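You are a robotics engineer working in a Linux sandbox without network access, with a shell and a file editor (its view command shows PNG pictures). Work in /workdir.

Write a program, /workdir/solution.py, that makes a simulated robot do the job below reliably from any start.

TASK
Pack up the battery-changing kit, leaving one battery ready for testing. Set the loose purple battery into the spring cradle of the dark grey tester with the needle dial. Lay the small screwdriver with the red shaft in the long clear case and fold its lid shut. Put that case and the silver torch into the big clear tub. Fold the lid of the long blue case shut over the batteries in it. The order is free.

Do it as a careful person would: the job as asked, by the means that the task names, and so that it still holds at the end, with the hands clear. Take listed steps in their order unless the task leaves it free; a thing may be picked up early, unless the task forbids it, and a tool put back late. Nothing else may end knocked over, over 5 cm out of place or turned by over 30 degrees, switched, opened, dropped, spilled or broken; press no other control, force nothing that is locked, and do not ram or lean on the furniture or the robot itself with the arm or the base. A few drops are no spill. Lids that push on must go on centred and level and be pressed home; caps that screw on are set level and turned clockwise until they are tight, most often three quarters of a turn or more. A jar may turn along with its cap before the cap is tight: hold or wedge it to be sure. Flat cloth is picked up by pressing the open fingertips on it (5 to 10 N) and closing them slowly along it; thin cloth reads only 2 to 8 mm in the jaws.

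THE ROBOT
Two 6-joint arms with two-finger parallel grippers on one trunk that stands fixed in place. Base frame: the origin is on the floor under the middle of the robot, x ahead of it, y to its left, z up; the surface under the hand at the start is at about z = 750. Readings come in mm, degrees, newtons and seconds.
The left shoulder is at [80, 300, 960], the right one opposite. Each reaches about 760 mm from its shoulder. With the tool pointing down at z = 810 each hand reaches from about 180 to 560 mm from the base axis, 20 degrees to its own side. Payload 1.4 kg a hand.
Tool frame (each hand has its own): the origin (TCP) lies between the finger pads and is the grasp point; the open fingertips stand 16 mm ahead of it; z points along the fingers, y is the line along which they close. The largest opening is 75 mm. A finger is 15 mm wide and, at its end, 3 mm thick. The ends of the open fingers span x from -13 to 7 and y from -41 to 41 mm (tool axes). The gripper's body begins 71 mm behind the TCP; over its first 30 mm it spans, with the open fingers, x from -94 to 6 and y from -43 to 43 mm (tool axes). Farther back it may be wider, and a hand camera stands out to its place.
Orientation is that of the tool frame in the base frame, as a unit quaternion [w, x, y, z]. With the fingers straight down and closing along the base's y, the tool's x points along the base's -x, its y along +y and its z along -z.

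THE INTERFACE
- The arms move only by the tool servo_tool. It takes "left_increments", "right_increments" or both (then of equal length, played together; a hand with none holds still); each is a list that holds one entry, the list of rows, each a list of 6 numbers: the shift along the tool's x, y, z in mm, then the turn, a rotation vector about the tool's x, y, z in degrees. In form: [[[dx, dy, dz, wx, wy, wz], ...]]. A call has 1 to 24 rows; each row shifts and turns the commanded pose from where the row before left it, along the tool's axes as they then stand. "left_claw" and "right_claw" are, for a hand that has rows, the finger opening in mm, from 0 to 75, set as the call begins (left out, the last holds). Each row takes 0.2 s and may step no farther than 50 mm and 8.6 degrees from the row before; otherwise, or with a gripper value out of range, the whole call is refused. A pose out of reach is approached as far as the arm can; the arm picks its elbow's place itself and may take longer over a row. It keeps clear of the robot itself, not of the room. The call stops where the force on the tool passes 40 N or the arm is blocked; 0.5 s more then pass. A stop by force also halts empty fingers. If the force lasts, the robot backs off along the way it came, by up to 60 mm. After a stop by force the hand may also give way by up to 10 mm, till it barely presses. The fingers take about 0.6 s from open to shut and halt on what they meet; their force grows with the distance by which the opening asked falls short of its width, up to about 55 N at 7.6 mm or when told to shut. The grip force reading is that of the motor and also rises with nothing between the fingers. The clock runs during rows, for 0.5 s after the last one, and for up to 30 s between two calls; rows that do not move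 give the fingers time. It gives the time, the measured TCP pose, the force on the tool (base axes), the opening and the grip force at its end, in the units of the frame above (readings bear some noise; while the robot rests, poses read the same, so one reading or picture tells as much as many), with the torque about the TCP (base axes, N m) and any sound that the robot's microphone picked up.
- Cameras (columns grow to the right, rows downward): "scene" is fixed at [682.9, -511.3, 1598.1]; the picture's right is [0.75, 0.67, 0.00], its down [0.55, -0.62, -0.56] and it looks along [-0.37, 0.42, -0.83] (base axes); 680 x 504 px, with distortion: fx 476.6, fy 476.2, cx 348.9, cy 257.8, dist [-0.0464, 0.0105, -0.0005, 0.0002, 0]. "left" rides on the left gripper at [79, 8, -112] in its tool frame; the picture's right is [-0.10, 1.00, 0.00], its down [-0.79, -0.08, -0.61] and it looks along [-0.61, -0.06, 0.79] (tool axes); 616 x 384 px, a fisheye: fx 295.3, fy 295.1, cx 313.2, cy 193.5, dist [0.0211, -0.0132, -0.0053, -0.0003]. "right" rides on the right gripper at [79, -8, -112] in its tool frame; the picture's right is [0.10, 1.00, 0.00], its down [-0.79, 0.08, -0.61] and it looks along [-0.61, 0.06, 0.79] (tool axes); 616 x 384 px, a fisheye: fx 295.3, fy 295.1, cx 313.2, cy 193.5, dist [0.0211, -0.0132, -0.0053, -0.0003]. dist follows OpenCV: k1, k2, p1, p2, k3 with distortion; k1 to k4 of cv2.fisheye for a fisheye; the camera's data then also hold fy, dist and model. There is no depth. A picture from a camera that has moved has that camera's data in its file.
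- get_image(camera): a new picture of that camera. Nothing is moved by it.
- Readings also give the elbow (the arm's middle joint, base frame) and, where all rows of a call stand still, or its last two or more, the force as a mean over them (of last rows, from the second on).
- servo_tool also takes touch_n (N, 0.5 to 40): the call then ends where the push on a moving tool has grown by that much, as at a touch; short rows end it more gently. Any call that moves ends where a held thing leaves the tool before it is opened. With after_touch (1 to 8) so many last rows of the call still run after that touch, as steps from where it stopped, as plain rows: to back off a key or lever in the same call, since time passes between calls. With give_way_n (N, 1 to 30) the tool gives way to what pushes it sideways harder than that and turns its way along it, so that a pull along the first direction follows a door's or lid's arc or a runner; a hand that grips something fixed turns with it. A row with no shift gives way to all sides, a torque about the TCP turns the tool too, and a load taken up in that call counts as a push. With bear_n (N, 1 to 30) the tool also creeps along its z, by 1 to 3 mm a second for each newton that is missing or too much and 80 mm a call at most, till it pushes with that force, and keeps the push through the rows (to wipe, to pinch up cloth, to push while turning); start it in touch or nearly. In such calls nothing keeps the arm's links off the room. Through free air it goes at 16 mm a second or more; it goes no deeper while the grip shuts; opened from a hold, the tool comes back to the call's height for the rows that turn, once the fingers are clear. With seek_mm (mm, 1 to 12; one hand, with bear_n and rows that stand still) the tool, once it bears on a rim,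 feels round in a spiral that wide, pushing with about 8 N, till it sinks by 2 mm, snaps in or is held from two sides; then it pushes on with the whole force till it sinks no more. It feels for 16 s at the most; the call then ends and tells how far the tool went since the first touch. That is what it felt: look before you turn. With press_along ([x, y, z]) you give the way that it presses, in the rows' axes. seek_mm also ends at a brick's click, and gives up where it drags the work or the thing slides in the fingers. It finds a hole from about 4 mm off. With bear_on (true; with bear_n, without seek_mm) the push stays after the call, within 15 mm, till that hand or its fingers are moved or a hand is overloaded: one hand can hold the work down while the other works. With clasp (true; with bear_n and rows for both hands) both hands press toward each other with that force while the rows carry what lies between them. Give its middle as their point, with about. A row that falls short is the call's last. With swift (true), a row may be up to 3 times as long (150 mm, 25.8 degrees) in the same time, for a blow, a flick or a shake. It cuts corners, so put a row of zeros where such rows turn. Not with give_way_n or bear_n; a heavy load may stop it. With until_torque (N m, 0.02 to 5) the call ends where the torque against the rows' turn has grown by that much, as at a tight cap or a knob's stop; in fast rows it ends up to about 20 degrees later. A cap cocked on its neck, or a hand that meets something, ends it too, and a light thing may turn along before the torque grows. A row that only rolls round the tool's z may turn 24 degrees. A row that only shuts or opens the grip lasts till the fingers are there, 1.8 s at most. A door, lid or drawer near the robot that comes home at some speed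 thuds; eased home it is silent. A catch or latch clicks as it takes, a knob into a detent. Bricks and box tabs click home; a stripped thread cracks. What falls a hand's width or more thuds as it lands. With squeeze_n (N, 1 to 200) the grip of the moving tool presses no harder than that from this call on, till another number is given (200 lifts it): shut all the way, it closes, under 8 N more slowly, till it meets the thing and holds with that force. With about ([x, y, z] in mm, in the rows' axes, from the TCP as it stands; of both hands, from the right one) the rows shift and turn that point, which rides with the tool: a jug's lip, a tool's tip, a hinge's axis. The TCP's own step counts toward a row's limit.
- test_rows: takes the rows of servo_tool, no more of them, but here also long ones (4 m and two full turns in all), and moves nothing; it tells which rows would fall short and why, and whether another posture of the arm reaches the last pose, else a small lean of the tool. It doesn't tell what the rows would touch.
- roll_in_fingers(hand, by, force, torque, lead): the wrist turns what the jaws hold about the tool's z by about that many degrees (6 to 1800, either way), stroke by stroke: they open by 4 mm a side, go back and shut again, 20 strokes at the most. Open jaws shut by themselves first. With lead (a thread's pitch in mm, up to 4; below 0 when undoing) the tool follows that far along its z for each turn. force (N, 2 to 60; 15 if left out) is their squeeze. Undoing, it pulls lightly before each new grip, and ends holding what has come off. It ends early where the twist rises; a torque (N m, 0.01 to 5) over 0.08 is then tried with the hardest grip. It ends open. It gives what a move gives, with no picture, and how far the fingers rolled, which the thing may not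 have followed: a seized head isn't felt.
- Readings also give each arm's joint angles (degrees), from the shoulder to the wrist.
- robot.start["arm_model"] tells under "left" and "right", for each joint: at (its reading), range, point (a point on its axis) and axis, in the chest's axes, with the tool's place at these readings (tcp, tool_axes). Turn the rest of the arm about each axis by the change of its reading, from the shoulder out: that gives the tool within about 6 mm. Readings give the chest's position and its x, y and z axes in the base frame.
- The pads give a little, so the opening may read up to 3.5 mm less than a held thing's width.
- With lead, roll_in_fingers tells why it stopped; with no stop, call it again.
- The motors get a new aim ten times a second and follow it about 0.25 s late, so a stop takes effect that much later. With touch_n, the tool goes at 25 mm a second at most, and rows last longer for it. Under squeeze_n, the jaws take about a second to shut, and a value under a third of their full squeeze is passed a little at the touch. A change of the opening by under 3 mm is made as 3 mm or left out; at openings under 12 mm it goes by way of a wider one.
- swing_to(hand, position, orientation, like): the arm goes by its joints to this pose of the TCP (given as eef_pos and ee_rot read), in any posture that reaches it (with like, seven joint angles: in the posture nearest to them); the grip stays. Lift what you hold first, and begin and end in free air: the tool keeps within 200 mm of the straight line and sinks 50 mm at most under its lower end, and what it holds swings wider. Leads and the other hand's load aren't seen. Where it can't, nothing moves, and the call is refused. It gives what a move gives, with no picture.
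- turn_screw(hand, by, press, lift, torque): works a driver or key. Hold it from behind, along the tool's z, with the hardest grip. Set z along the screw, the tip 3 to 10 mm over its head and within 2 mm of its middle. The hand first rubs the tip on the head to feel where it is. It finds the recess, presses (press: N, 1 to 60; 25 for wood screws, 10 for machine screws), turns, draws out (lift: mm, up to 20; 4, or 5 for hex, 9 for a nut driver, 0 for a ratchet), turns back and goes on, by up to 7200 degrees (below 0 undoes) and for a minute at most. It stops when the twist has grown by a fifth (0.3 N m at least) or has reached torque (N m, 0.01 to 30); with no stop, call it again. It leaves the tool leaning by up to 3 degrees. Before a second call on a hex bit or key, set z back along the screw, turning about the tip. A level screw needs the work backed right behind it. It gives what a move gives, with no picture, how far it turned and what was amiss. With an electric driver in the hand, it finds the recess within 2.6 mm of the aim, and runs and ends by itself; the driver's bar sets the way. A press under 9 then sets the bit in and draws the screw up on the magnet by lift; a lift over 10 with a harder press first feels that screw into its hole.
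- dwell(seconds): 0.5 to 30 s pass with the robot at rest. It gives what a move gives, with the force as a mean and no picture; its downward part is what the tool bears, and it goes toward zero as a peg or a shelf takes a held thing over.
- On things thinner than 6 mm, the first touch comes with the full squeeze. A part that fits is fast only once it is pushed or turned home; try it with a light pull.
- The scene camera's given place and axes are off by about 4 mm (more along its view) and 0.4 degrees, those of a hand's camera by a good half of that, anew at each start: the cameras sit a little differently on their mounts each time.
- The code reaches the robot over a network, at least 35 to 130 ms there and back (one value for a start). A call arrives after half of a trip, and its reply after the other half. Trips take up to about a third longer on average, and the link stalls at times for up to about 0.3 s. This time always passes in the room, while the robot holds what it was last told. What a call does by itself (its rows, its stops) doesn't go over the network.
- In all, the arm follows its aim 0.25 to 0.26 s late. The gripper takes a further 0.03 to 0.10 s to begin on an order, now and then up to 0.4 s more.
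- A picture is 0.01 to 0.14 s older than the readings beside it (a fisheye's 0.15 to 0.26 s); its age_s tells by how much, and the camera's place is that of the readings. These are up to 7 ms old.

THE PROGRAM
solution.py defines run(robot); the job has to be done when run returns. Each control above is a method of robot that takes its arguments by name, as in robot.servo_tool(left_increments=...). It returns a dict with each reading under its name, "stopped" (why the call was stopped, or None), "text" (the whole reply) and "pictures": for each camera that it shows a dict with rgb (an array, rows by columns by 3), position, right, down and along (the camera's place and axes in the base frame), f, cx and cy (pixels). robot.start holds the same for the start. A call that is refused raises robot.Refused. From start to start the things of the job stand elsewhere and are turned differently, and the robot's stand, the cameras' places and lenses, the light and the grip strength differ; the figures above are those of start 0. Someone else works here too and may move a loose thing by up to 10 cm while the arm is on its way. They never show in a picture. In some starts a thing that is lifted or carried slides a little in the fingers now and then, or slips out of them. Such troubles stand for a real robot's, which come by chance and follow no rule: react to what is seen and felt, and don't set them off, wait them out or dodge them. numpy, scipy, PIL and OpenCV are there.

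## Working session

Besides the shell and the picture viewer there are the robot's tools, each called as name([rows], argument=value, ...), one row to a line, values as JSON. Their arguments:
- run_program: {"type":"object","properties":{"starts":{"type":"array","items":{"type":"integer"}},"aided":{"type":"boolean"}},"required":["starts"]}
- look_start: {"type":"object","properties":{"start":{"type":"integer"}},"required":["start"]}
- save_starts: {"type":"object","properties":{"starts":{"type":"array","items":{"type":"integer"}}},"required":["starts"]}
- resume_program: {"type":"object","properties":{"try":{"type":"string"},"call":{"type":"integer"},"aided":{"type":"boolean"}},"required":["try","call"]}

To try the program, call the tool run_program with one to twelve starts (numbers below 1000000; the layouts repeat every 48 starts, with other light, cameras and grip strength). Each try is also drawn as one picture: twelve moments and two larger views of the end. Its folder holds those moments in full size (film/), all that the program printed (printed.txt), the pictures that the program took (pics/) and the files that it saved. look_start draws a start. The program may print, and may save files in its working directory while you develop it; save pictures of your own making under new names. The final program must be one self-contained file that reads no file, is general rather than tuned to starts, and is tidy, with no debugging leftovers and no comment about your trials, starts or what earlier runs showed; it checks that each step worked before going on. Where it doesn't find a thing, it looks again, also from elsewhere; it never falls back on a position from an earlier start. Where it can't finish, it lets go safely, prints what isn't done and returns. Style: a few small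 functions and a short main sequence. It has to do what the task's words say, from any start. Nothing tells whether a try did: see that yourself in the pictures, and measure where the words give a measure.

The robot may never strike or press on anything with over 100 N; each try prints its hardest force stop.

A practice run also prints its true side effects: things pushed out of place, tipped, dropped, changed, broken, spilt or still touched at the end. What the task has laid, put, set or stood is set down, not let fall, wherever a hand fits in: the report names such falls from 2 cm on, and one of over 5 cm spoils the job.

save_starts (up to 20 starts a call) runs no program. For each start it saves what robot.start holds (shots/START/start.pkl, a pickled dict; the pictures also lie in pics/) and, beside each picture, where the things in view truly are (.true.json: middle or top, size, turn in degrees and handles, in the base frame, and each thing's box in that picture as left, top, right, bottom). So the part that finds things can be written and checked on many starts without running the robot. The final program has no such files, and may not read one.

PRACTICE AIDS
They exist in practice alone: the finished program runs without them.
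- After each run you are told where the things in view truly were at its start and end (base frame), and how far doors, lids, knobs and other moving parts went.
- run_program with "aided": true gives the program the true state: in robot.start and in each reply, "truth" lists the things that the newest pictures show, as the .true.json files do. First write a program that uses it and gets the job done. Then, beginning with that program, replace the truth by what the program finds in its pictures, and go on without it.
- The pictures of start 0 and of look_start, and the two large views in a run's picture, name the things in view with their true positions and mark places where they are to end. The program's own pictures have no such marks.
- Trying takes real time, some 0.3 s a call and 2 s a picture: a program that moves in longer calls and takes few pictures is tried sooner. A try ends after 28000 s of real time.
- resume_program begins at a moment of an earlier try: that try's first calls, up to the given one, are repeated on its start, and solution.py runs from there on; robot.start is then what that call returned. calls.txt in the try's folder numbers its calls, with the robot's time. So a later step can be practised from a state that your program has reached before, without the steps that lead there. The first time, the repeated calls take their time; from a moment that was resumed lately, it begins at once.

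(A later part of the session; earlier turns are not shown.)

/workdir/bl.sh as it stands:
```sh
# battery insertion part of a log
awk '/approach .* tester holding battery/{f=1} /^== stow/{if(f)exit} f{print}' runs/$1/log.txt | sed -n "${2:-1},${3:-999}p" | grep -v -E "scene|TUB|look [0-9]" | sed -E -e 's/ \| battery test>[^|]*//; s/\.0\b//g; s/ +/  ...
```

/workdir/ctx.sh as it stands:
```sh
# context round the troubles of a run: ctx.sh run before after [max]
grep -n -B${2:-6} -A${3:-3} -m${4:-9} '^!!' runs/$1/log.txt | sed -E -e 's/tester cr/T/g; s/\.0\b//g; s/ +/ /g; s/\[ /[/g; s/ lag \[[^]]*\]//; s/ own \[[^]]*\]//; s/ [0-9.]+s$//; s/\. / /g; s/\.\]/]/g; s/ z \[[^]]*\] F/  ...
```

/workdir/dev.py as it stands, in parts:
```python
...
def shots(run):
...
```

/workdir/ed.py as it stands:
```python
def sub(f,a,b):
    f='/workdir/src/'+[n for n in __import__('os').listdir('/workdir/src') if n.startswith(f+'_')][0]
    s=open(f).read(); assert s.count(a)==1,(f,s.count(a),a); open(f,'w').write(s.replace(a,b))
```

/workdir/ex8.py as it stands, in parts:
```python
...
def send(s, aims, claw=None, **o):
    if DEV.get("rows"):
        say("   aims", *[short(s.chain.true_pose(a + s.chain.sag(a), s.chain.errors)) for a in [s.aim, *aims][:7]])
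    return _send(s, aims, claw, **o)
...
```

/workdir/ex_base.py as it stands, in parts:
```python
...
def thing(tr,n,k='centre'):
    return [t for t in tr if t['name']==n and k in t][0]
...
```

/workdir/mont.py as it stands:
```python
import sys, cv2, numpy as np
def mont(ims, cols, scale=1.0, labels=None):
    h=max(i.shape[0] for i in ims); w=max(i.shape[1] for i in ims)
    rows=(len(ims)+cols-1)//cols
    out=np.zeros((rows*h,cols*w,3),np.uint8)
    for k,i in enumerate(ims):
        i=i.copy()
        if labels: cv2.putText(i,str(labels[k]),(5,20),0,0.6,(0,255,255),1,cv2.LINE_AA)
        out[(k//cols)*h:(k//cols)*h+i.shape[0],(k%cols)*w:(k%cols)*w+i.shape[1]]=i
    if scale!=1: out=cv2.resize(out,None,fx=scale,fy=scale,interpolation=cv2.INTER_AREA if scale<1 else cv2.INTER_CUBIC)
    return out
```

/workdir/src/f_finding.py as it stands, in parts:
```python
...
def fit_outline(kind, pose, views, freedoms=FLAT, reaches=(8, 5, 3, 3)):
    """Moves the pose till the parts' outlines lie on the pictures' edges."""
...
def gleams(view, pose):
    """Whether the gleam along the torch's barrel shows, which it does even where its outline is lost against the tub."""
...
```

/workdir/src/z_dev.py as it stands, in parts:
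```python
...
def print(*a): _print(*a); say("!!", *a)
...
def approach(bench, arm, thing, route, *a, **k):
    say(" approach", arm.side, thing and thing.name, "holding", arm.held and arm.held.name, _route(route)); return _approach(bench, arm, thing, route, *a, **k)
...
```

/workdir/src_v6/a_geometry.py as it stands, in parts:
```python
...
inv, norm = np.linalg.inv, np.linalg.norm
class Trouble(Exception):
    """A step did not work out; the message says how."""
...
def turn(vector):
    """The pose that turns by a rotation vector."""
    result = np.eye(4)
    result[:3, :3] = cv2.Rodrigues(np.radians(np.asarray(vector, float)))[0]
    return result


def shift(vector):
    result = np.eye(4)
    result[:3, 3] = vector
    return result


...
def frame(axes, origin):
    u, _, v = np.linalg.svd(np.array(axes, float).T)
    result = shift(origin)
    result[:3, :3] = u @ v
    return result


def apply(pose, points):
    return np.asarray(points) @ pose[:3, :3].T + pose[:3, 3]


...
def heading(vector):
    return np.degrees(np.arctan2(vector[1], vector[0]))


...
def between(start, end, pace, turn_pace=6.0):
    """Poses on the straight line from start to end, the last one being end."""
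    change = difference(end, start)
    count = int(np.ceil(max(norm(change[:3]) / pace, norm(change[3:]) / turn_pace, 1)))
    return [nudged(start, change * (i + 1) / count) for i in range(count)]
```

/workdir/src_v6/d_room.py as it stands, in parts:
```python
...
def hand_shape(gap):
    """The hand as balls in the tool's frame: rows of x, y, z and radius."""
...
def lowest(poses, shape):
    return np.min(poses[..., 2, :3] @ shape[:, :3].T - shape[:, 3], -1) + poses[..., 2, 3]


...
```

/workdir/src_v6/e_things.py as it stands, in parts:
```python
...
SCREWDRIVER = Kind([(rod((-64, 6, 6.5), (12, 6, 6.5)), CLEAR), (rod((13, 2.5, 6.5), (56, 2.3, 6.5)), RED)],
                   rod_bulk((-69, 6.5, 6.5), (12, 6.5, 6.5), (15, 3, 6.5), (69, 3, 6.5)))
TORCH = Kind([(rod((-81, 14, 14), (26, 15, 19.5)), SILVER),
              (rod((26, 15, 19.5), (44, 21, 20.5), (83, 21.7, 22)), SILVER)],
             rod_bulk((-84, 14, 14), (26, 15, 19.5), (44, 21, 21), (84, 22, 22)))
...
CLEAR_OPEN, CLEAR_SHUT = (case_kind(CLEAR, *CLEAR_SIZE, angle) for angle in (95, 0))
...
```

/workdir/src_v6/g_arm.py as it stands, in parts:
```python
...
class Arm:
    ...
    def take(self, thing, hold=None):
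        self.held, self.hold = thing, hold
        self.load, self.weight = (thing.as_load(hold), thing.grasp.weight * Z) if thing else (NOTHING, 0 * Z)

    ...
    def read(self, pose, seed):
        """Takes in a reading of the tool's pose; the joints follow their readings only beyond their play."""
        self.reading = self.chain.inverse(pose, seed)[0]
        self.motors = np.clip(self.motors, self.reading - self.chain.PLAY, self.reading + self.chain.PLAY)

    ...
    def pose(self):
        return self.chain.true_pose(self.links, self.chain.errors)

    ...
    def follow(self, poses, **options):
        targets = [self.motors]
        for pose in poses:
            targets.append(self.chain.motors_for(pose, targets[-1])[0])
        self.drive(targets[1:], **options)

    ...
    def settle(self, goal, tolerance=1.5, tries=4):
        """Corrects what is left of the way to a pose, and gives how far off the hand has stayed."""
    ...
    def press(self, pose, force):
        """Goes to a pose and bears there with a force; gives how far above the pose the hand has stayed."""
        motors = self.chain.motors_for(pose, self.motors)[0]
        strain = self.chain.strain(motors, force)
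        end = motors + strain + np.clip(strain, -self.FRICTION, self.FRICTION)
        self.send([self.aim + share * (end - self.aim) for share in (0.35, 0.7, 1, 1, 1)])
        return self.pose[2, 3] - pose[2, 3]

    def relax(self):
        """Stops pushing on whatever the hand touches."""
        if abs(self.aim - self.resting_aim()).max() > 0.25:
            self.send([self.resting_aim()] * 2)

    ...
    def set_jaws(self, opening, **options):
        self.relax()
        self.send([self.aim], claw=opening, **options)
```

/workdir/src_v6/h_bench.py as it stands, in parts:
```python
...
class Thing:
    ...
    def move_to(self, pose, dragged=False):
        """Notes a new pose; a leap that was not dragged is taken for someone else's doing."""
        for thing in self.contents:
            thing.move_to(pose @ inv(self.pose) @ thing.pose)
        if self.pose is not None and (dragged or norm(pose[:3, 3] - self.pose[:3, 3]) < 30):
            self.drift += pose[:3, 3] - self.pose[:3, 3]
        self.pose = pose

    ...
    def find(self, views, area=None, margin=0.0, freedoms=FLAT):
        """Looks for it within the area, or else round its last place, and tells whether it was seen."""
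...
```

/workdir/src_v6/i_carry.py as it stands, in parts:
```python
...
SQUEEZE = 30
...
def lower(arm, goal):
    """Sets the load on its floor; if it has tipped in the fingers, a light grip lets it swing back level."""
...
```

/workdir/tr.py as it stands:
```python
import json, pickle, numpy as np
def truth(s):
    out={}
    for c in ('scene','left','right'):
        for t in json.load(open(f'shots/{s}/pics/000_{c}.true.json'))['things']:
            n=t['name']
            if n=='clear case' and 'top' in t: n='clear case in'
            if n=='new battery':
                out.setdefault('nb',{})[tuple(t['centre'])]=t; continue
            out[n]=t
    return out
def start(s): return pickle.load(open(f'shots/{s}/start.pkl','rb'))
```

run_program(starts=[34,35,36,37,38,39], aided=true)

```text
start 34: the program ran to its end; ended at 525 s after 427 calls; force stops 0; side effects: none; picture: runs/033_start34/film.png
truly, at the start (base frame, mm): doubtful battery middle [586.0, 380.0, 757.0], turned 166.0 degrees; tester cradle top [604.0, 204.0, 760.0], turned -90.0 degrees; small screwdriver middle [294.0, 162.0, 757.0], turned -111.0 degrees; clear case top [477.0, 258.0, 754.0], turned 103.0 degrees; clear case lid middle [435.0, 249.0, 804.0], turned to 95.0 degrees (shut 0.0, open 95.0); clear case middle [477.0, 258.0, 759.0], turned 103.0 degrees; clear plastic tub middle [480.0, -13.0, 808.0], turned -90.0 degrees; torch middle [282.0, -41.0, 772.0], turned 93.0 degrees; blue case lid middle [483.0, -283.0, 808.0], turned to 90.0 degrees (shut 0.0, open 95.0); blue case middle [440.0, -283.0, 760.0], turned -90.0 degrees; new battery middle [420.0, -217.0, 761.0], turned -88.0 degrees; new battery middle [436.0, -219.0, 761.0], turned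 -91.0 degrees; new battery middle [453.0, -225.0, 761.0], turned 94.0 degrees; notebook middle [630.0, -430.0, 756.0], turned -6.0 degrees; remote control middle [612.0, 640.0, 763.0], turned -86.0 degrees; plastic pot plant middle [614.0, 734.0, 823.0], turned -90.0 degrees
truly, at the end (base frame, mm): doubtful battery middle [603.0, 196.0, 767.0], turned -87.0 degrees; tester cradle top [603.0, 196.0, 760.0], turned -87.0 degrees; small screwdriver middle [497.0, -1.0, 765.0], turned 2.0 degrees; clear case top [481.0, -26.0, 758.0], turned 2.0 degrees; clear case lid middle [481.0, -27.0, 778.0], turned to -0.0 degrees (shut 0.0, open 95.0); clear case middle [481.0, -26.0, 763.0], turned 2.0 degrees; clear plastic tub middle [481.0, -14.0, 808.0], turned -90.0 degrees; torch middle [286.0, -46.0, 772.0], turned 94.0 degrees; blue case lid middle [439.0, -283.0, 775.0], turned to -0.0 degrees (shut 0.0, open 95.0); yellow duster middle [523.0, -692.0, 751.0], its own corners [[413.0, -599.0, 751.0], [428.0, -796.0, 752.0], [626.0, -781.0, 752.0], [611.0, -585.0, 752.0]], 100% lying open
truly, parts that move: clear case lid turns from 0 (shut) to 95 (open) degrees: 95 at the start, -0 to 95 on the way, -0 at the end; blue case lid turns from 0 (shut) to 95 (open) degrees: 90 at the start, -0 to 90 on the way, -0 at the end; reverse button slides from 0 (shut) to 2 (open) mm: -0 at the start, -0 to -0 on the way, -0 at the end; tester cradle spring slides from 0 (shut) to 6 (open) mm: -0 at the start, -0 to 3.6 on the way, 2.8 at the end; test button slides from 0 (shut) to 3 (open) mm: -0 at the start, -0 to -0 on the way, -0 at the end; tester needle turns from -50 (shut) to 50 (open) degrees: -50 at the start, -50 to -50 on the way, -50 at the end; forward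 button slides from 0 (shut) to 2 (open) mm: -0 at the start, -0 to -0 on the way, -0 at the end; pink case lid turns from 0 (shut) to 95 (open) degrees: -0 at the start, -0 to -0 on the way, -0 at the end
stow_torch: something is in the way of the torch
stow_torch: something is in the way of the torch
stow_torch: something is in the way of the torch
stow_torch: something is in the way of the torch
stow_torch: something is in the way of the torch
stow_torch: something is in the way of the torch
stow_torch: something is in the way of the torch
stow_torch: something is in the way of the torch
Not done: put the torch into the tub

start 35: the program ran to its end; ended at 375 s after 278 calls; force stops 0; side effects: none; picture: runs/033_start35/film.png
truly, at the start (base frame, mm): doubtful battery middle [568.0, 324.0, 757.0], turned 165.0 degrees; tester cradle top [554.0, 116.0, 760.0], turned -90.0 degrees; small screwdriver middle [237.0, 135.0, 757.0], turned 101.0 degrees; clear case top [382.0, 215.0, 754.0], turned 116.0 degrees; clear case lid middle [343.0, 196.0, 804.0], turned to 95.0 degrees (shut 0.0, open 95.0); clear case middle [382.0, 215.0, 759.0], turned 116.0 degrees; clear plastic tub middle [468.0, -108.0, 808.0], turned 95.0 degrees; torch middle [249.0, -183.0, 772.0], turned -110.0 degrees; blue case lid middle [433.0, -371.0, 808.0], turned to 90.0 degrees (shut 0.0, open 95.0); new battery middle [386.0, -307.0, 761.0], turned -91.0 degrees; new battery middle [403.0, -313.0, 761.0], turned 94.0 degrees; new battery middle [370.0, -305.0, 761.0], turned -88.0 degrees; blue case middle [390.0, -371.0, 760.0], turned -90.0 degrees; remote control middle [562.0, 540.0, 763.0], turned -86.0 degrees; plastic pot plant middle [564.0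, 634.0, 823.0], turned -90.0 degrees; forward button middle [595.0, 551.0, 777.0], slid to -0.0 (shut 0.0, open 2.0)
truly, at the end (base frame, mm): doubtful battery middle [551.0, 108.0, 767.0], turned -88.0 degrees; tester cradle top [550.0, 108.0, 760.0], turned -87.0 degrees; small screwdriver middle [465.0, -90.0, 765.0], turned -175.0 degrees; clear case top [467.0, -96.0, 758.0], turned -175.0 degrees; clear case lid middle [467.0, -96.0, 778.0], turned to -0.0 degrees (shut 0.0, open 95.0); clear case middle [467.0, -96.0, 763.0], turned -175.0 degrees; clear plastic tub middle [468.0, -108.0, 808.0], turned 95.0 degrees; torch middle [477.0, -177.0, 776.0], turned -175.0 degrees; blue case lid middle [389.0, -371.0, 775.0], turned to -0.0 degrees (shut 0.0, open 95.0); blue case middle [390.0, -371.0, 760.0], turned -90.0 degrees; yellow duster middle [473.0, -792.0, 751.0], its own corners [[363.0, -699.0, 751.0], [378.0, -896.0, 752.0], [576.0, -881.0, 752.0], [561.0, -685.0, 752.0]], 100% lying open; plastic pot plant middle [564.0, 634.0, 823.0], turned -90.0 degrees; new battery middle [370.0, -305.0, 761.0], turned -88.0 degrees; new battery middle [386.0, -307.0, 761.0], turned -91.0 degrees; remote control middle [562.0, 540.0, 763.0], turned -86.0 degrees; new battery middle [403.0, -313.0, 761.0], turned 94.0 degrees
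truly, parts that move: clear case lid turns from 0 (shut) to 95 (open) degrees: 95 at the start, -0 to 95 on the way, -0 at the end; blue case lid turns from 0 (shut) to 95 (open) degrees: 90 at the start, -0 to 90 on the way, -0 at the end; forward button slides from 0 (shut) to 2 (open) mm: -0 at the start, -0 to -0 on the way, -0 at the end; test button slides from 0 (shut) to 3 (open) mm: -0 at the start, -0 to -0 on the way, -0 at the end; tester cradle spring slides from 0 (shut) to 6 (open) mm: -0 at the start, -0 to 3.5 on the way, 2.8 at the end; reverse button slides from 0 (shut) to 2 (open) mm: -0 at the start, -0 to -0 on the way, -0 at the end; tester needle turns from -50 (shut) to 50 (open) degrees: -50 at the start, -50 to -50 on the way, -50 at the end; pink case lid turns from 0 (shut) to 95 (open) degrees: -0 at the start, -0 to -0 on the way, -0 at the end
stow_case: the clear case is not where it was

start 36: the program ran to its end; ended at 330 s after 236 calls; force stops 0; side effects: none; picture: runs/033_start36/film.png
truly, at the start (base frame, mm): doubtful battery middle [694.0, 221.0, 757.0], turned 38.0 degrees; tester cradle top [604.0, 88.0, 760.0], turned -90.0 degrees; small screwdriver middle [285.0, 51.0, 757.0], turned 60.0 degrees; clear case top [494.0, 210.0, 754.0], turned -107.0 degrees; clear case lid middle [535.0, 197.0, 804.0], turned to 95.0 degrees (shut 0.0, open 95.0); clear case middle [494.0, 210.0, 759.0], turned -107.0 degrees; clear plastic tub middle [480.0, -129.0, 808.0], turned -90.0 degrees; torch middle [300.0, -195.0, 772.0], turned -91.0 degrees; blue case lid middle [483.0, -399.0, 808.0], turned to 90.0 degrees (shut 0.0, open 95.0); new battery middle [420.0, -333.0, 761.0], turned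 -88.0 degrees; new battery middle [436.0, -335.0, 761.0], turned -91.0 degrees; new battery middle [453.0, -341.0, 761.0], turned 94.0 degrees; blue case middle [440.0, -399.0, 760.0], turned -90.0 degrees; notebook middle [630.0, -430.0, 756.0], turned -6.0 degrees; test button middle [628.0, 91.0, 773.0], slid to -0.0 (shut 0.0, open 3.0); battery tester middle [640.0, 91.0, 764.0], turned -90.0 degrees
truly, at the end (base frame, mm): doubtful battery middle [611.0, 83.0, 767.0], turned -88.0 degrees; tester cradle top [610.0, 83.0, 760.0], turned -88.0 degrees; small screwdriver middle [481.0, -122.0, 765.0], turned -179.0 degrees; clear case top [480.0, -119.0, 758.0], turned 1.0 degrees; clear case lid middle [480.0, -119.0, 778.0], turned to -0.0 degrees (shut 0.0, open 95.0); clear case middle [480.0, -119.0, 763.0], turned 1.0 degrees; clear plastic tub middle [480.0, -129.0, 808.0], turned -90.0 degrees; torch middle [479.0, -187.0, 775.0], turned 1.0 degrees; blue case lid middle [439.0, -399.0, 775.0], turned to -0.0 degrees (shut 0.0, open 95.0); blue case middle [440.0, -399.0, 760.0], turned -90.0 degrees; yellow duster middle [523.0, -692.0, 751.0], its own corners [[413.0, -599.0, 751.0], [428.0, -796.0, 752.0], [626.0, -781.0, 752.0], [611.0, -585.0, 752.0]], 100% lying open; new battery middle [420.0, -333.0, 761.0], turned -88.0 degrees; new battery middle [436.0, -335.0, 761.0], turned -91.0 degrees; new battery middle [453.0, -341.0, 761.0], turned 94.0 degrees
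truly, parts that move: clear case lid turns from 0 (shut) to 95 (open) degrees: 95 at the start, -0 to 95 on the way, -0 at the end; blue case lid turns from 0 (shut) to 95 (open) degrees: 90 at the start, -0 to 90 on the way, -0 at the end; test button slides from 0 (shut) to 3 (open) mm: -0 at the start, -0 to -0 on the way, -0 at the end; reverse button slides from 0 (shut) to 2 (open) mm: -0 at the start, -0 to -0 on the way, -0 at the end; tester cradle spring slides from 0 (shut) to 6 (open) mm: -0 at the start, -0 to 3.6 on the way, 3.6 at the end; tester needle turns from -50 (shut) to 50 (open) degrees: -50 at the start, -50 to -50 on the way, -50 at the end; pink case lid turns from 0 (shut) to 95 (open) degrees: -0 at the start, -0 to -0 on the way, -0 at the end

start 37: the program ran to its end; ended at 344 s after 242 calls; force stops 0; side effects: none; picture: runs/033_start37/film.png
truly, at the start (base frame, mm): doubtful battery middle [646.0, 253.0, 757.0], turned 75.0 degrees; tester cradle top [604.0, 44.0, 760.0], turned -90.0 degrees; small screwdriver middle [269.0, 178.0, 757.0], turned -112.0 degrees; clear case top [430.0, 212.0, 754.0], turned -85.0 degrees; clear case lid middle [473.0, 216.0, 804.0], turned to 95.0 degrees (shut 0.0, open 95.0); clear case middle [430.0, 212.0, 759.0], turned -85.0 degrees; clear plastic tub middle [588.0, -168.0, 808.0], turned 11.0 degrees; torch middle [296.0, -146.0, 772.0], turned -77.0 degrees; blue case lid middle [483.0, -443.0, 808.0], turned to 90.0 degrees (shut 0.0, open 95.0); new battery middle [420.0, -377.0, 761.0], turned -88.0 degrees; new battery middle [436.0, -379.0, 761.0], turned -91.0 degrees; new battery middle [453.0, -385.0, 761.0], turned 94.0 degrees; blue case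 middle [440.0, -443.0, 760.0], turned -90.0 degrees; notebook middle [630.0, -480.0, 756.0], turned -6.0 degrees; test button middle [628.0, 47.0, 773.0], slid to -0.0 (shut 0.0, open 3.0); battery tester middle [640.0, 47.0, 764.0], turned -90.0 degrees
truly, at the end (base frame, mm): doubtful battery middle [604.0, 32.0, 767.0], turned -89.0 degrees; tester cradle top [603.0, 32.0, 760.0], turned -88.0 degrees; small screwdriver middle [579.0, -199.0, 765.0], turned -79.0 degrees; clear case top [597.0, -166.0, 758.0], turned 100.0 degrees; clear case lid middle [598.0, -165.0, 778.0], turned to -0.0 degrees (shut 0.0, open 95.0); clear case middle [597.0, -166.0, 763.0], turned 100.0 degrees; clear plastic tub middle [587.0, -167.0, 808.0], turned 11.0 degrees; torch middle [525.0, -165.0, 776.0], turned -80.0 degrees; blue case lid middle [439.0, -443.0, 775.0], turned to -0.0 degrees (shut 0.0, open 95.0); blue case middle [439.0, -443.0, 760.0], turned -90.0 degrees; new battery middle [420.0, -377.0, 761.0], turned -88.0 degrees; new battery middle [436.0, -379.0, 761.0], turned -91.0 degrees; new battery middle [453.0, -385.0, 761.0], turned 94.0 degrees; yellow duster middle [523.0, -742.0, 751.0], its own corners [[413.0, -649.0, 751.0], [428.0, -846.0, 752.0], [626.0, -831.0, 752.0], [611.0, -635.0, 752.0]], 100% lying open
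truly, parts that move: clear case lid turns from 0 (shut) to 95 (open) degrees: 95 at the start, -0 to 95.1 on the way, -0 at the end; blue case lid turns from 0 (shut) to 95 (open) degrees: 90 at the start, -0 to 90 on the way, -0 at the end; test button slides from 0 (shut) to 3 (open) mm: -0 at the start, -0 to -0 on the way, -0 at the end; reverse button slides from 0 (shut) to 2 (open) mm: -0 at the start, -0 to -0 on the way, -0 at the end; forward button slides from 0 (shut) to 2 (open) mm: -0 at the start, -0 to -0 on the way, -0 at the end; tester cradle spring slides from 0 (shut) to 6 (open) mm: -0 at the start, -0 to 3.5 on the way, 2.8 at the end; tester needle turns from -50 (shut) to 50 (open) degrees: -50 at the start, -50 to -50 on the way, -50 at the end; pink case lid turns from 0 (shut) to 95 (open) degrees: -0 at the start, -0 to -0 on the way, -0 at the end

start 38: the program ran to its end; ended at 406 s after 240 calls; force stops 0; side effects: none; picture: runs/033_start38/film.png
truly, at the start (base frame, mm): doubtful battery middle [669.0, 171.0, 757.0], turned 56.0 degrees; tester cradle top [654.0, 76.0, 760.0], turned -90.0 degrees; small screwdriver middle [347.0, 150.0, 757.0], turned -89.0 degrees; clear case top [487.0, 179.0, 754.0], turned -177.0 degrees; clear case lid middle [490.0, 136.0, 804.0], turned to 95.0 degrees (shut 0.0, open 95.0); clear case middle [487.0, 179.0, 759.0], turned -177.0 degrees; clear plastic tub middle [581.0, -137.0, 808.0], turned -95.0 degrees; torch middle [344.0, -84.0, 772.0], turned -68.0 degrees; blue case lid middle [533.0, -411.0, 808.0], turned to 90.0 degrees (shut 0.0, open 95.0); new battery middle [470.0, -345.0, 761.0], turned -88.0 degrees; new battery middle [486.0, -347.0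, 761.0], turned -91.0 degrees; new battery middle [503.0, -353.0, 761.0], turned 94.0 degrees; blue case middle [490.0, -411.0, 760.0], turned -90.0 degrees; notebook middle [680.0, -480.0, 756.0], turned -6.0 degrees; test button middle [678.0, 79.0, 773.0], slid to -0.0 (shut 0.0, open 3.0); battery tester middle [690.0, 79.0, 764.0], turned -90.0 degrees
truly, at the end (base frame, mm): doubtful battery middle [713.0, 144.0, 757.0], turned 58.0 degrees; tester cradle top [654.0, 76.0, 760.0], turned -90.0 degrees; small screwdriver middle [584.0, -137.0, 770.0], turned -95.0 degrees; clear case top [593.0, -137.0, 763.0], turned -95.0 degrees; clear case lid middle [592.0, -136.0, 784.0], turned to -0.0 degrees (shut 0.0, open 95.0); clear case middle [593.0, -137.0, 769.0], turned -95.0 degrees; clear plastic tub middle [582.0, -135.0, 808.0], turned -94.0 degrees; torch middle [528.0, -131.0, 776.0], turned 85.0 degrees; blue case lid middle [489.0, -411.0, 775.0], turned to -0.0 degrees (shut 0.0, open 95.0); blue case middle [490.0, -411.0, 760.0], turned -90.0 degrees; new battery middle [470.0, -345.0, 761.0], turned -88.0 degrees; new battery middle [486.0, -347.0, 761.0], turned -91.0 degrees; new battery middle [503.0, -353.0, 761.0], turned 94.0 degrees
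truly, parts that move: clear case lid turns from 0 (shut) to 95 (open) degrees: 95 at the start, -0 to 95 on the way, -0 at the end; blue case lid turns from 0 (shut) to 95 (open) degrees: 90 at the start, -0 to 90 on the way, -0 at the end; test button slides from 0 (shut) to 3 (open) mm: -0 at the start, -0 to -0 on the way, -0 at the end; reverse button slides from 0 (shut) to 2 (open) mm: -0 at the start, -0 to -0 on the way, -0 at the end; forward button slides from 0 (shut) to 2 (open) mm: -0 at the start, -0 to -0 on the way, -0 at the end; tester cradle spring slides from 0 (shut) to 6 (open) mm: -0 at the start, -0 to -0 on the way, -0 at the end; tester needle turns from -50 (shut) to 50 (open) degrees: -50 at the start, -50 to -50 on the way, -50 at the end; pink case lid turns from 0 (shut) to 95 (open) degrees: -0 at the start, -0 to -0 on the way, -0 at the end
load_battery: the jaws missed the battery
load_battery: neither hand can take the battery to its place
load_battery: neither hand can take the battery to its place
load_battery: neither hand can take the battery to its place
stow_torch: the torch is not where it was
load_battery: neither hand can take the battery to its place
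load_battery: neither hand can take the battery to its place
load_battery: neither hand can take the battery to its place
load_battery: neither hand can take the battery to its place
Not done: set the battery into the tester

start 39: the program ran to its end; ended at 285 s after 206 calls; force stops 0; side effects: none; picture: runs/033_start39/film.png
truly, at the start (base frame, mm): doubtful battery middle [608.0, 420.0, 757.0], turned -50.0 degrees; tester cradle top [654.0, 281.0, 760.0], turned -90.0 degrees; small screwdriver middle [344.0, 192.0, 757.0], turned 72.0 degrees; clear case top [458.0, 386.0, 754.0], turned 30.0 degrees; clear case lid middle [436.0, 423.0, 804.0], turned to 95.0 degrees (shut 0.0, open 95.0); clear case middle [458.0, 386.0, 759.0], turned 30.0 degrees; clear plastic tub middle [575.0, 66.0, 808.0], turned -180.0 degrees; torch middle [340.0, 4.0, 772.0], turned -90.0 degrees; blue case lid middle [533.0, -206.0, 808.0], turned to 90.0 degrees (shut 0.0, open 95.0); blue case middle [490.0, -206.0, 760.0], turned -90.0 degrees; new battery middle [470.0, -140.0, 761.0], turned -88.0 degrees; new battery middle [486.0, -142.0, 761.0], turned -91.0 degrees; new battery middle [503.0, -148.0, 761.0], turned 94.0 degrees; notebook middle [680.0, -430.0, 756.0], turned -6.0 degrees; remote control middle [662.0, 640.0, 763.0], turned -86.0 degrees; yellow duster middle [573.0, -692.0, 751.0], its own corners [[463.0, -599.0, 751.0], [478.0, -796.0, 752.0], [676.0, -781.0, 752.0], [661.0, -585.0, 752.0]], 100% lying open
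truly, at the end (base frame, mm): doubtful battery middle [658.0, 278.0, 767.0], turned -86.0 degrees; tester cradle top [657.0, 278.0, 760.0], turned -88.0 degrees; small screwdriver middle [563.0, 83.0, 765.0], turned -91.0 degrees; clear case top [586.0, 69.0, 759.0], turned -91.0 degrees; clear case lid middle [584.0, 69.0, 779.0], turned to -0.0 degrees (shut 0.0, open 95.0); clear case middle [585.0, 69.0, 764.0], turned -91.0 degrees; clear plastic tub middle [573.0, 69.0, 808.0], turned -180.0 degrees; torch middle [511.0, 83.0, 776.0], turned -90.0 degrees; blue case lid middle [489.0, -206.0, 775.0], turned to -0.0 degrees (shut 0.0, open 95.0); yellow duster middle [573.0, -692.0, 751.0], its own corners [[463.0, -599.0, 751.0], [478.0, -796.0, 752.0], [676.0, -781.0, 752.0], [661.0, -585.0, 752.0]], 100% lying open
truly, parts that move: clear case lid turns from 0 (shut) to 95 (open) degrees: 95 at the start, -0 to 95 on the way, -0 at the end; blue case lid turns from 0 (shut) to 95 (open) degrees: 90 at the start, -0 to 90 on the way, -0 at the end; tester cradle spring slides from 0 (shut) to 6 (open) mm: -0 at the start, -0 to 1.7 on the way, -0 at the end; test button slides from 0 (shut) to 3 (open) mm: -0 at the start, -0 to -0 on the way, -0 at the end; reverse button slides from 0 (shut) to 2 (open) mm: -0 at the start, -0 to -0 on the way, -0 at the end; forward button slides from 0 (shut) to 2 (open) mm: -0 at the start, -0 to -0 on the way, -0 at the end; pink case lid turns from 0 (shut) to 95 (open) degrees: -0 at the start, -0 to -0 on the way, -0 at the end; tester needle turns from -50 (shut) to 50 (open) degrees: -50 at the start, -50 to -50 on the way, -50 at the end
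```

```bash
cd /workdir && bash bl.sh 033_start39 | grep -v settled | cut -c1-150 | head -50
```

```text
 approach left tester holding battery cost 2.7 goal (642.8 294.2 793.2) x [35.8 92.6 -11.5] z [56.6 -31.3 -76.3]
 #101 (543.5 451 902.2) F [4.4 1.7 -1 ] gap 13 28.8 B>554,442,886,-48/20 | inhand [-1.2 2.5 -0.8]
 #102 (623.7 304.8 918.8) F [5.2 0.5 0.9] gap 13 28.7 B>637,296,903,-88/32 | inhand [-1.8 1.7 -2.7]
 #103 (621.5 305.2 915.5) F [-0.4 0.3 0.5] gap 13 28.3 B>634,296,900,-88/31 | inhand [-1.5 1.6 -2 ]
 search ['TORCH'] (338.3 -19.6 750) yaw -89.4 agree 0.37 moved [-0.2 -22.3 0.2]
 search ['BLUE_SHUT'] (488.9 -207.3 750) yaw -89.9 agree 0.34 moved [0.2 0.7 0.8]
 search ['TESTER'] (652.2 279.2 750) yaw -90.6 agree 0.99 moved [-0.9 0.5 -0.4]
 #106 (623.4 306 818.2) F [0.9 -0.4 0.8] gap 13 28.5 B>636,297,803,-88/32 | inhand [-1.8 1.6 -1.9]
 search ['TESTER'] (652.8 279.7 750) yaw -91.3 agree 0.91 moved [0.7 0.5 -0.7]
 #109 (642.3 294.3 797.1) F [-6.3 0.3 0.3] gap 13 28.7 B>653,285,781,-89/31 | inhand [-1.6 -0.2 -1.5]
 #110 (641 295.2 796.9) F [-2.9 -0.5 -1.7] gap 13 28.7 inhand [-1.4 -0.4 -2.2]
 #111 (642.5 295.6 798.3) F [8.6 0.4 -4.4] gap 13 28.4 B>653,287,781,-89/32 | inhand [-1.7 -1.3 -2.2]
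 #112 (642.6 294.2 800.1) F [1.3 -0.9 -2.3] gap 13 28.7 B>653,285,783,-90/32 | inhand [-1.4 -1.2 -1.9]
 #113 (643.2 296.9 795.5) F [-1.1 -0.2 2.3] gap 13 28.2 B>654,288,780,-89/32 | inhand [-1.9 0 -1 ]
 #114 (641.2 296.3 790.1) F [-8.4 -1.2 2.7] gap 13 28.2 B>652,287,775,-89/31 | inhand [-1.8 0.5 -0.7]
 #115 (643 295.6 792.4) F [3.5 0.4 -0.8] gap 13 28.9 B>654,287,776,-89/32 | inhand [-2.1 -0.4 -2 ]
 #116 (642 288 790.6) F [0.7 0.7 0.6] gap 13 28.1 B>653,279,774,-90/31 | inhand [-1.7 -0.3 -2 ]
 search ['TESTER'] (653 277.9 750) yaw -90.5 agree 0.68 moved [0.2 -1.8 0.8]
 PLATE grip (-1.9 -4.7 25.3) was (-1.9 -4.7 25.3) TRUE [1 -1 7] yaw -1 span 31
 #118 (643.9 288.2 784) F [-4.6 0.1 6.1] gap 13 28.4 B>657,277,772,-85/28 | T>657,277,-87 | spr>1.7| inhand [-2.5 2.5 -1.4]
 #119 (645.4 287.9 786.6) F [-1.8 -0.8 -1.3] gap 13 28.5 
 #120 (645.4 287.9 786.5) F [-0.7 -0.6 -0.4] gap 18.9 0.1 B>656,277,773,-82/31 | spr>0.1
 LET GO TRUE [-0.1 -1 6 ] yaw 5 span 31
 #121 (645.3 287.9 786.3) F [0.3 -0.5 0.1] gap 18.9 0.1 B>657,277,773,-84/31
 #123 (637.4 293.8 799.1) F [4.4 -0.2 -1.3] gap 18.9 0 B>655,277,773,-83/32
 FREE True
 #125 (623.8 305 916.2) F [4.9 1.2 -3.3] gap 18.9 0 
 #126 (475.4 282.3 910.6) F [7.5 1.1 0.1] gap 74.5 0.1 
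 #127 (474.1 285.1 906.6) F [2.9 -0.4 -0.3] gap 74.5 0 
 #129 (604.2 279.5 906.9) F [-7.4 0.3 -1.3] gap 74.5 0 
 search ['TESTER'] (655.4 274.1 750) yaw -87 agree 0.92 moved [2.4 -3.8 3.5]
 search ['BATTERY'] (654.1 276.3 766) yaw -84.2 agree 0.93 moved [-0.1 1.7 5.6]
 OFF [0.4 -1.6 9.8] [-0.2 -0.9 2.1] TRUE [-0.1 -2 6 ] yaw 4 span 32 drift [2.3 -4.5 0 ]
 approach left tester holding None cost 2.9 goal (648.5 273.8 786.9) x [5.2 -99.9 -0 ] z [32.5 1.7 -94.6]
 #131 (609.2 275.1 906.2) F [-5.5 0.2 -0.5] gap 74.5 0 
 #132 (609.7 275.4 906) F [1.9 -0.6 0.8] gap 74.5 0.1 
 search ['TORCH'] (338.7 -19.7 750) yaw -89 agree 0.28 moved [0.1 -22.3 0.6]
 search ['BLUE_SHUT'] (488.6 -207.2 750) yaw -90.2 agree 0.31 moved [-0.2 0.8 0.5]
 search ['TESTER'] (655.4 274.3 750) yaw -87.4 agree 0.95 moved [0 0.2 -0.3]
 #135 (608.8 275.6 907.2) F [-0.2 0 0.8] gap 8.9 0 
 #136 (637.8 272.5 818.2) F [-4.3 0.4 -0.1] gap 8.9 0 
 search ['TESTER'] (655.6 273.8 750) yaw -86.7 agree 0.93 moved [0.2 -0.4 0.6]
 #139 (645.8 283.4 803.3) F [-12.2 -1.1 0 ] gap 8.9 0.1 
 #140 (644.4 283 802.2) F [-12.6 0.2 0.6] gap 8.9 0.1 
 #141 (649.3 284.1 796.6) F [-8.8 -0.3 1.2] gap 8.9 0.1 B>657,277,773,-86/32
 #142 (645.3 288.9 783.2) F [-9.8 -0.4 6.8] gap 9.2 1.4 B>658,278,767,-86/20
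 pressed [0.9 0.1 -8 ] [-1.6 5.6 -3.6 2 0.3 -0.3]
 #143 (646.4 288.3 786.4) F [-8.1 -1.3 -0.6] gap 8.9 0.1 
 #144 (607.2 275 904.3) F [0.9 0.9 -1.7] gap 8.9 0 
 #145 (479.4 280.5 910.5) F [4.2 -0.6 0.7] gap 75.1 0 
```

```bash
cd /workdir && bash ctx.sh 033_start38 14 6 1; bash ctx.sh 033_start34 18 2 1
```

```text
 search ['BATTERY'] (674.1 173.4 750) yaw 56.4 agree 0.89 moved [-1 1.2 0.1]
 #91 t150.7 l (614 173.1 908.5) F [-2.1 0.4 -0.4] gap 25.3 0.1 
 #92 t153 l (643.8 166.4 798.5) F [-3.9 1.1 1.1] gap 25.3 0.1 
 look 30 (#93) matches 40
 search ['BATTERY'] (674 172.8 750) yaw 56.5 agree 0.76 moved [-0.1 -0.6 0.1]
 settled [1.6 0.5 1.1 0.1 -0.1 0 ]
 #95 t155.2 l (657.9 161.6 770.7) F [-15.6 3.2 2.3] gap 25.3 0 
 settled [-1.3 -0.1 0.2 0.3 0.3 -0.1]
 #96 t156.2 l (657.9 161.6 771.7) F [-4.7 1 1 ] gap 25.3 0.1 
 #97 t158.2 l (660.3 160.1 775.3) F [0.6 -0.9 0.5] gap 0 2.6 stopped in row 1 (left hand): the held thing left the tool; the commanded pose is now the measured one | battery>713,144,757,58/20
 #98 t159.1 l (659.2 160.2 773.6) F [2.6 -0.4 0.4] gap 0 1.8 
 #99 t160.1 l (658.7 160.3 773) F [-0.3 0.5 0.8] gap 0 2.5 
 #100 t161.1 l (658.7 160.3 773) F [-1.5 0.8 0.5] gap 25 0 
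!! load_battery: the jaws missed the battery
 #101 t163.3 l (613.6 171.6 907.8) F [4 -0.7 -2.2] gap 25 0 
 #102 t164.1 l (614.2 171.5 907.1) F [2.2 -1.9 0.6] gap 25 0 
 #103 t168.1 l (457 155.9 950.1) F [3.5 -0.7 -0.5] gap 74.9 0 
 look 32 (#104) matches 440
 #105 t170.9 l (498.4 318.6 947.6) F [4.4 -0.7 0.6] gap 74.9 0 
 look 33 (#106) matches 419
 search ['TUB'] (477.2 -14.2 750) yaw 90.1 agree 0.95 moved [0.1 -0.1 -0 ]
 #226 t323 r (410.9 -36.9 804.7) F [6.5 6.5 -3.4] gap 29.4 29.2 screwdriver>496,-8,766,3/16 | case>480,-33,767,3/26 | torch>412,-17,806,89/51 | inhand [-1.5 -1.1 0.5] yaw -1 span 51/44
 #227 t323.8 r (413.4 -35.6 811.5) F [8.1 7.3 -3.3] gap 29.4 29 torch>415,-16,812,89/50 | inhand [-1.7 -1.6 -0.5] yaw -1 span 50/44
 settled [0.1 0 1 0.1 -0.1 -0 ]
 #228 t325.3 r (412.2 -36.5 795.8) F [0.9 0.5 6.2] gap 29.5 28.8 screwdriver>496,-3,767,3/17 | case>481,-28,766,3/23 | torch>414,-17,798,89/54 | inhand [-1.8 -1.8 1.2] yaw -1 span 54/44
 #229 t326.1 r (413.1 -37.6 795.4) F [-5.7 -4.2 8.4] gap 29.4 28.6 inhand [-0.7 -0.9 1.7] yaw -1 span 56/44
 #230 t326.9 r (412.6 -36.3 795.5) F [-2.4 -1.6 7.9] gap 29.4 28.8 inhand [-2.1 -1.5 1.6] yaw -1 span 56/44
 settled [-0.7 -0.6 16.9 -0.2 -0.4 0.1]
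 #231 t327.9 r (412.8 -36.6 797) F [2.1 1.9 0.2] gap 29.4 29.2 inhand [-1.8 -1.3 0.1] yaw -1 span 56/44
 #232 t329.1 r (412.7 -36.7 797.1) F [-0.2 -1.7 -0.9] gap 29.8 8 inhand [-1.7 -1.4 -0 ] yaw -1 span 56/44
 #233 t329.9 r (413.1 -36.3 796) F [-0.8 -0.2 4.6] gap 29.8 8.1 inhand [-1 -1 1.1] yaw -1 span 56/44
 #234 t330.7 r (413.2 -36 794.3) F [4.4 5.9 7 ] gap 29.7 6.7 inhand [-1.3 -1.9 2.7] yaw -0 span 54/44
 #235 t331.4 r (413.5 -36.6 793.9) F [2.2 2.7 7.9] gap 29.7 7.7 inhand [-0.7 -1.5 3.1] yaw -0 span 54/44
 #236 t332.2 r (413.5 -36.6 793.7) F [-3.8 -2.2 6.7] gap 29.7 8 inhand [-0.7 -1.6 3.3] yaw -0 span 54/44
 settled [0.2 -0.9 15.2 0.1 -0.6 -0.1]
 #237 t333.2 r (413.5 -37.1 795.4) F [-2.6 -2.1 -1.7] gap 29.7 7.5 inhand [-0.3 -1.6 1.6] yaw 0 span 55/44
 #238 t334.5 r (413.6 -36.8 795.5) F [1.3 0.4 -0.6] gap 29.5 28.8 inhand [-1.6 -1.5 1.5] yaw -0 span 55/44
!! stow_torch: something is in the way of the torch
 approach right tub holding torch cost 4.8 goal (413.3 -35.6 778.5) x [0.2 -100 -0 ] z [-0 0 -100]
 #239 t337.3 r (414.9 -37.1 906.3) F [0.7 0.9 -1.5] gap 29.4 27.8 torch>416,-18,907,89/65 | inhand [-2.2 -1.2 -0.1] yaw -1 span 65/44
```

```bash
cd /workdir && grep -n -E "CLEAR_SHUT|approach|^==" runs/033_start34/log.txt | sed -n '/stow_case/,/stow_torch/p;' | cut -c1-170 | tail -12; grep -n -A30 "^== stow_torch" runs/033_start34/log.txt | grep -E "search|approach" | head -8| cut -c1-170; grep -B22 -m1 "^!!" runs/033_start38/log.txt | grep approach
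```

```text
234:== state stow_case at call 171
235:== stow_case t 251.2 call 171
236: approach left clear case holding None cost 0.0 goal (469.7 281.4 771.9) x [ 21.3 -95.8 -19.1] z [ -4.1  18.6 -98.2]
241:   search ['CLEAR_SHUT'] (475.0 256.8 750.0) yaw 102.5 agree 0.92 moved [-0.  -0.7 -0.1] 0.0s
247:   search ['CLEAR_SHUT'] (475.0 256.6 750.0) yaw 102.8 agree 0.88 moved [-0.  -0.2  0.3] 0.1s
257: approach left tub holding clear case cost 8.4 goal (501.9 -35.3 791.3) x [-98.2  -8.5 -16.9] z [ 18.9 -44.6 -87.5]
276:   search ['CLEAR_SHUT'] (550.9 -41.4 757.0) yaw 1.4 agree 0.65 moved [74.9 -2.8  1.2] 0.1s
277:== state stow_torch at call 200
279- approach right torch holding None cost 0.5 goal (281.7 -63.3 770.0) x [  6.1 -99.8   0. ] z [   0.    0. -100.]
287-   search ['TORCH'] (280.1 -42.4 750.0) yaw 94.2 agree 0.56 moved [-0.4  1.   0.7] 0.3s
293-   search ['TORCH'] (279.5 -39.5 750.0) yaw 94.4 agree 0.65 moved [-0.6  2.8  0.2] 0.3s
301- approach right tub holding torch cost 4.8 goal (413.5 -35.6 778.5) x [   0.1 -100.    -0. ] z [  -0.    0. -100.]
307-   search ['TUB'] (477.2 -14.1 750.0) yaw 90.1 agree 0.96 moved [-0.3  0.1  0.1] 0.0s
438- approach right torch holding None cost 0.7 goal (282.9 -66.6 770.0) x [  7.4 -99.7   0. ] z [   0.    0. -100.]
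443-   search ['TORCH'] (280.9 -46.8 750.0) yaw 94.9 agree 0.57 moved [-0.5 -0.1  0.6] 0.3s
448-   search ['TORCH'] (280.3 -43.5 750.0) yaw 95.0 agree 0.53 moved [-0.6  3.3  0.2] 0.3s
 approach left battery holding None cost 9.9 goal (660.4 161.2 770.4) x [-46.5 -87.  -16.5] z [ 51.4 -11.3 -85. ]
```

```bash
cd /workdir && cat > e16.py <<'EOF'
from ed import sub
sub('i','''    arm.set_jaws(0, squeeze_n=SQUEEZE)
    if not grasp.width - 5 < arm.gap < grasp.width + 3:''','''    if lowest(goal, hand_shape(grasp.opening)) < thing.pose[2, 3]:
        arm.press(shift(-2 * Z) @ goal, -2 * Z)     # the lower fingertip has to follow the table to get under the thing
    else:
        arm.relax()
    arm.send([arm.aim], claw=0, squeeze_n=SQUEEZE)
    if not grasp.width - 5 < arm.gap < grasp.width + 3:''')
sub('i','''    arm.take(thing, frame([along, across, np.cross(along, across)], line[:3, 3] * [1, 0, 1]))
''','''    centred = line[:3, 3] - line[:3, 1] * line[1, 3] / line[1, 1]
    arm.take(thing, frame([along, across, np.cross(along, across)], centred))
''')
sub('i','''    """Sets the load on its floor; if it has tipped in the fingers, a light grip lets it swing back level."""
    arm.follow(between(arm.pose, goal, 8))
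    if arm.settle(goal, tolerance=2, tries=2) > 5:
        arm.set_jaws(0, squeeze_n=6)
        if arm.settle(goal, tolerance=3) > 12:
            arm.set_jaws(0, squeeze_n=SQUEEZE)
            raise Trouble(f"something is in the way of the {arm.held.name}")
''','''    """Tells whether the load got to its floor; if it has tipped in the fingers, a light grip lets it swing back level."""
    arm.follow(between(arm.pose, goal, 8))
    if arm.settle(goal, tolerance=2, tries=2) > 5:
        arm.set_jaws(0, squeeze_n=6)
        if arm.settle(goal, tolerance=3) > 12:
            arm.set_jaws(0, squeeze_n=SQUEEZE)
            return False
    return True
''')
sub('i','''    lower(arm, approach(bench, arm, target, route))
''','''    if not lower(arm, approach(bench, arm, target, route)):
        for other in target.contents if target else []:
            other.known = False
        raise Trouble(f"something is in the way of the {thing.name}")
''')
sub('i','''    thing.known = thing.find([view], margin=-0.15) or (thing is bench.torch and gleams(view, thing.pose))
''','''    thing.known = (thing.find_in_place([view]) or (thing is bench.torch and gleams(view, thing.pose))
                   or thing.find([view], margin=-0.15))
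''')
sub('h','''    def points(self):''','''    def find_in_place(self, views):
        """Tells whether it can be made out just where it is expected."""
        sighting = fit_outline(self.kind, self.pose, views)
        if sighting.agreement > self.sure - 0.15:
            self.move_to(sighting.pose)
        return sighting.agreement > self.sure - 0.15

    def points(self):''')
sub('j','''    side = min(range(0, 360, 90), key=lambda side: apply(inv(tub.pose @ turn(side * Z)), case_pose[:3, 3])[1])
''','''    lengthwise = 90 * round(heading((inv(tub.pose) @ case_pose)[:3, 0]) / 90)
    side = min((lengthwise, lengthwise + 180), key=lambda side: apply(inv(tub.pose @ turn(side * Z)), case_pose[:3, 3])[1])
''')
EOF
python3 e16.py; python3 - <<'EOF'
exec(open("/workdir/dev.py").read())
import re
# agreement of the local fit right after each laying, with the true offset
for run in sorted(glob.glob('/workdir/runs/02[12]_*')+glob.glob('/workdir/runs/033_*')):
    get,S=shots(run); out=[]
    for i in range(1,len(S)):
        j=i-1
        while j>0 and not S[j]['side']: j-=1
        if S[i]['side'] and not S[i]['held'] and S[j]['held'] in ('clear case','torch','screwdriver'):
            n=S[j]['held']; k={'clear case':CLEAR_SHUT,'torch':TORCH,'screwdriver':SCREWDRIVER}[n]; v=get(i); p=S[i]['things'][n]
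            s=fit_outline(k,p,[v]); T=[t for t in S[i]['truth'] if t['name'].endswith(n) and 'centre' in t]
            out.append('%s %.2f mv%.0f err%s'%(n[:5],s.agreement,norm(s.pose[:2,3]-p[:2,3]),'%.0f'%norm(s.pose[:2,3]-T[0]['centre'][:2]) if T else '?'))
    print(run[-11:],' | '.join(out))
EOF
```

```text
021_start18 screw 0.90 mv2 err4 | clear 0.77 mv6 err8 | torch 0.15 mv7 err7
021_start19 screw 0.84 mv1 err2 | clear 0.91 mv2 err5 | torch 0.26 mv11 err6
021_start21 screw 0.93 mv3 err2 | clear 0.65 mv6 err3 | torch 0.68 mv6 err2 | torch 0.37 mv4 err4 | clear 0.82 mv1 err2 | clear 0.84 mv9 err1
021_start24 screw 0.95 mv0 err2 | clear 0.91 mv3 err7 | torch 0.43 mv4 err7
021_start25 screw 0.91 mv1 err2 | clear 0.75 mv4 err7 | torch 0.45 mv7 err2
021_start26 screw 0.91 mv3 err5 | clear 0.86 mv1 err6 | clear 0.77 mv5 err9 | torch 0.42 mv1 err4
022_start27 screw 0.92 mv1 err5 | clear 0.82 mv3 err6 | torch 0.30 mv3 err5
022_start28 screw 0.95 mv1 err3 | clear 0.76 mv1 err5 | clear 0.89 mv2 err6 | torch 0.27 mv3 err6
022_start30 screw 0.91 mv2 err2 | clear 0.86 mv2 err0 | clear 0.77 mv3 err1 | torch 0.29 mv1 err5
022_start31 screw 0.92 mv1 err6 | clear 0.94 mv1 err7 | clear 0.84 mv3 err6 | torch 0.50 mv2 err4
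022_start32 screw 0.59 mv2 err1 | clear 0.89 mv2 err1 | clear 0.94 mv3 err3 | torch 0.33 mv3 err2
022_start33 screw 0.91 mv6 err6 | clear 0.79 mv1 err3 | clear 0.79 mv5 err5 | torch 0.37 mv3 err8
033_start34 screw 0.92 mv1 err2 | clear 0.50 mv7 err4 | torch 0.67 mv7 err2 | torch 0.69 mv5 err1
033_start35 screw 0.96 mv2 err2 | clear 0.87 mv0 err1 | clear 0.94 mv1 err3 | torch 0.35 mv3 err5
033_start36 screw 0.87 mv1 err0 | clear 0.75 mv1 err1 | clear 0.79 mv3 err5 | torch 0.51 mv7 err2
033_start37 screw 0.93 mv1 err3 | clear 0.93 mv2 err2 | clear 0.94 mv6 err4 | torch 0.39 mv5 err3
033_start38 screw 0.90 mv2 err6 | clear 0.72 mv1 err5 | clear 0.70 mv3 err8 | torch 0.12 mv8 err10
033_start39 screw 0.87 mv3 err2 | clear 0.87 mv2 err2 | torch 0.26 mv1 err6
```

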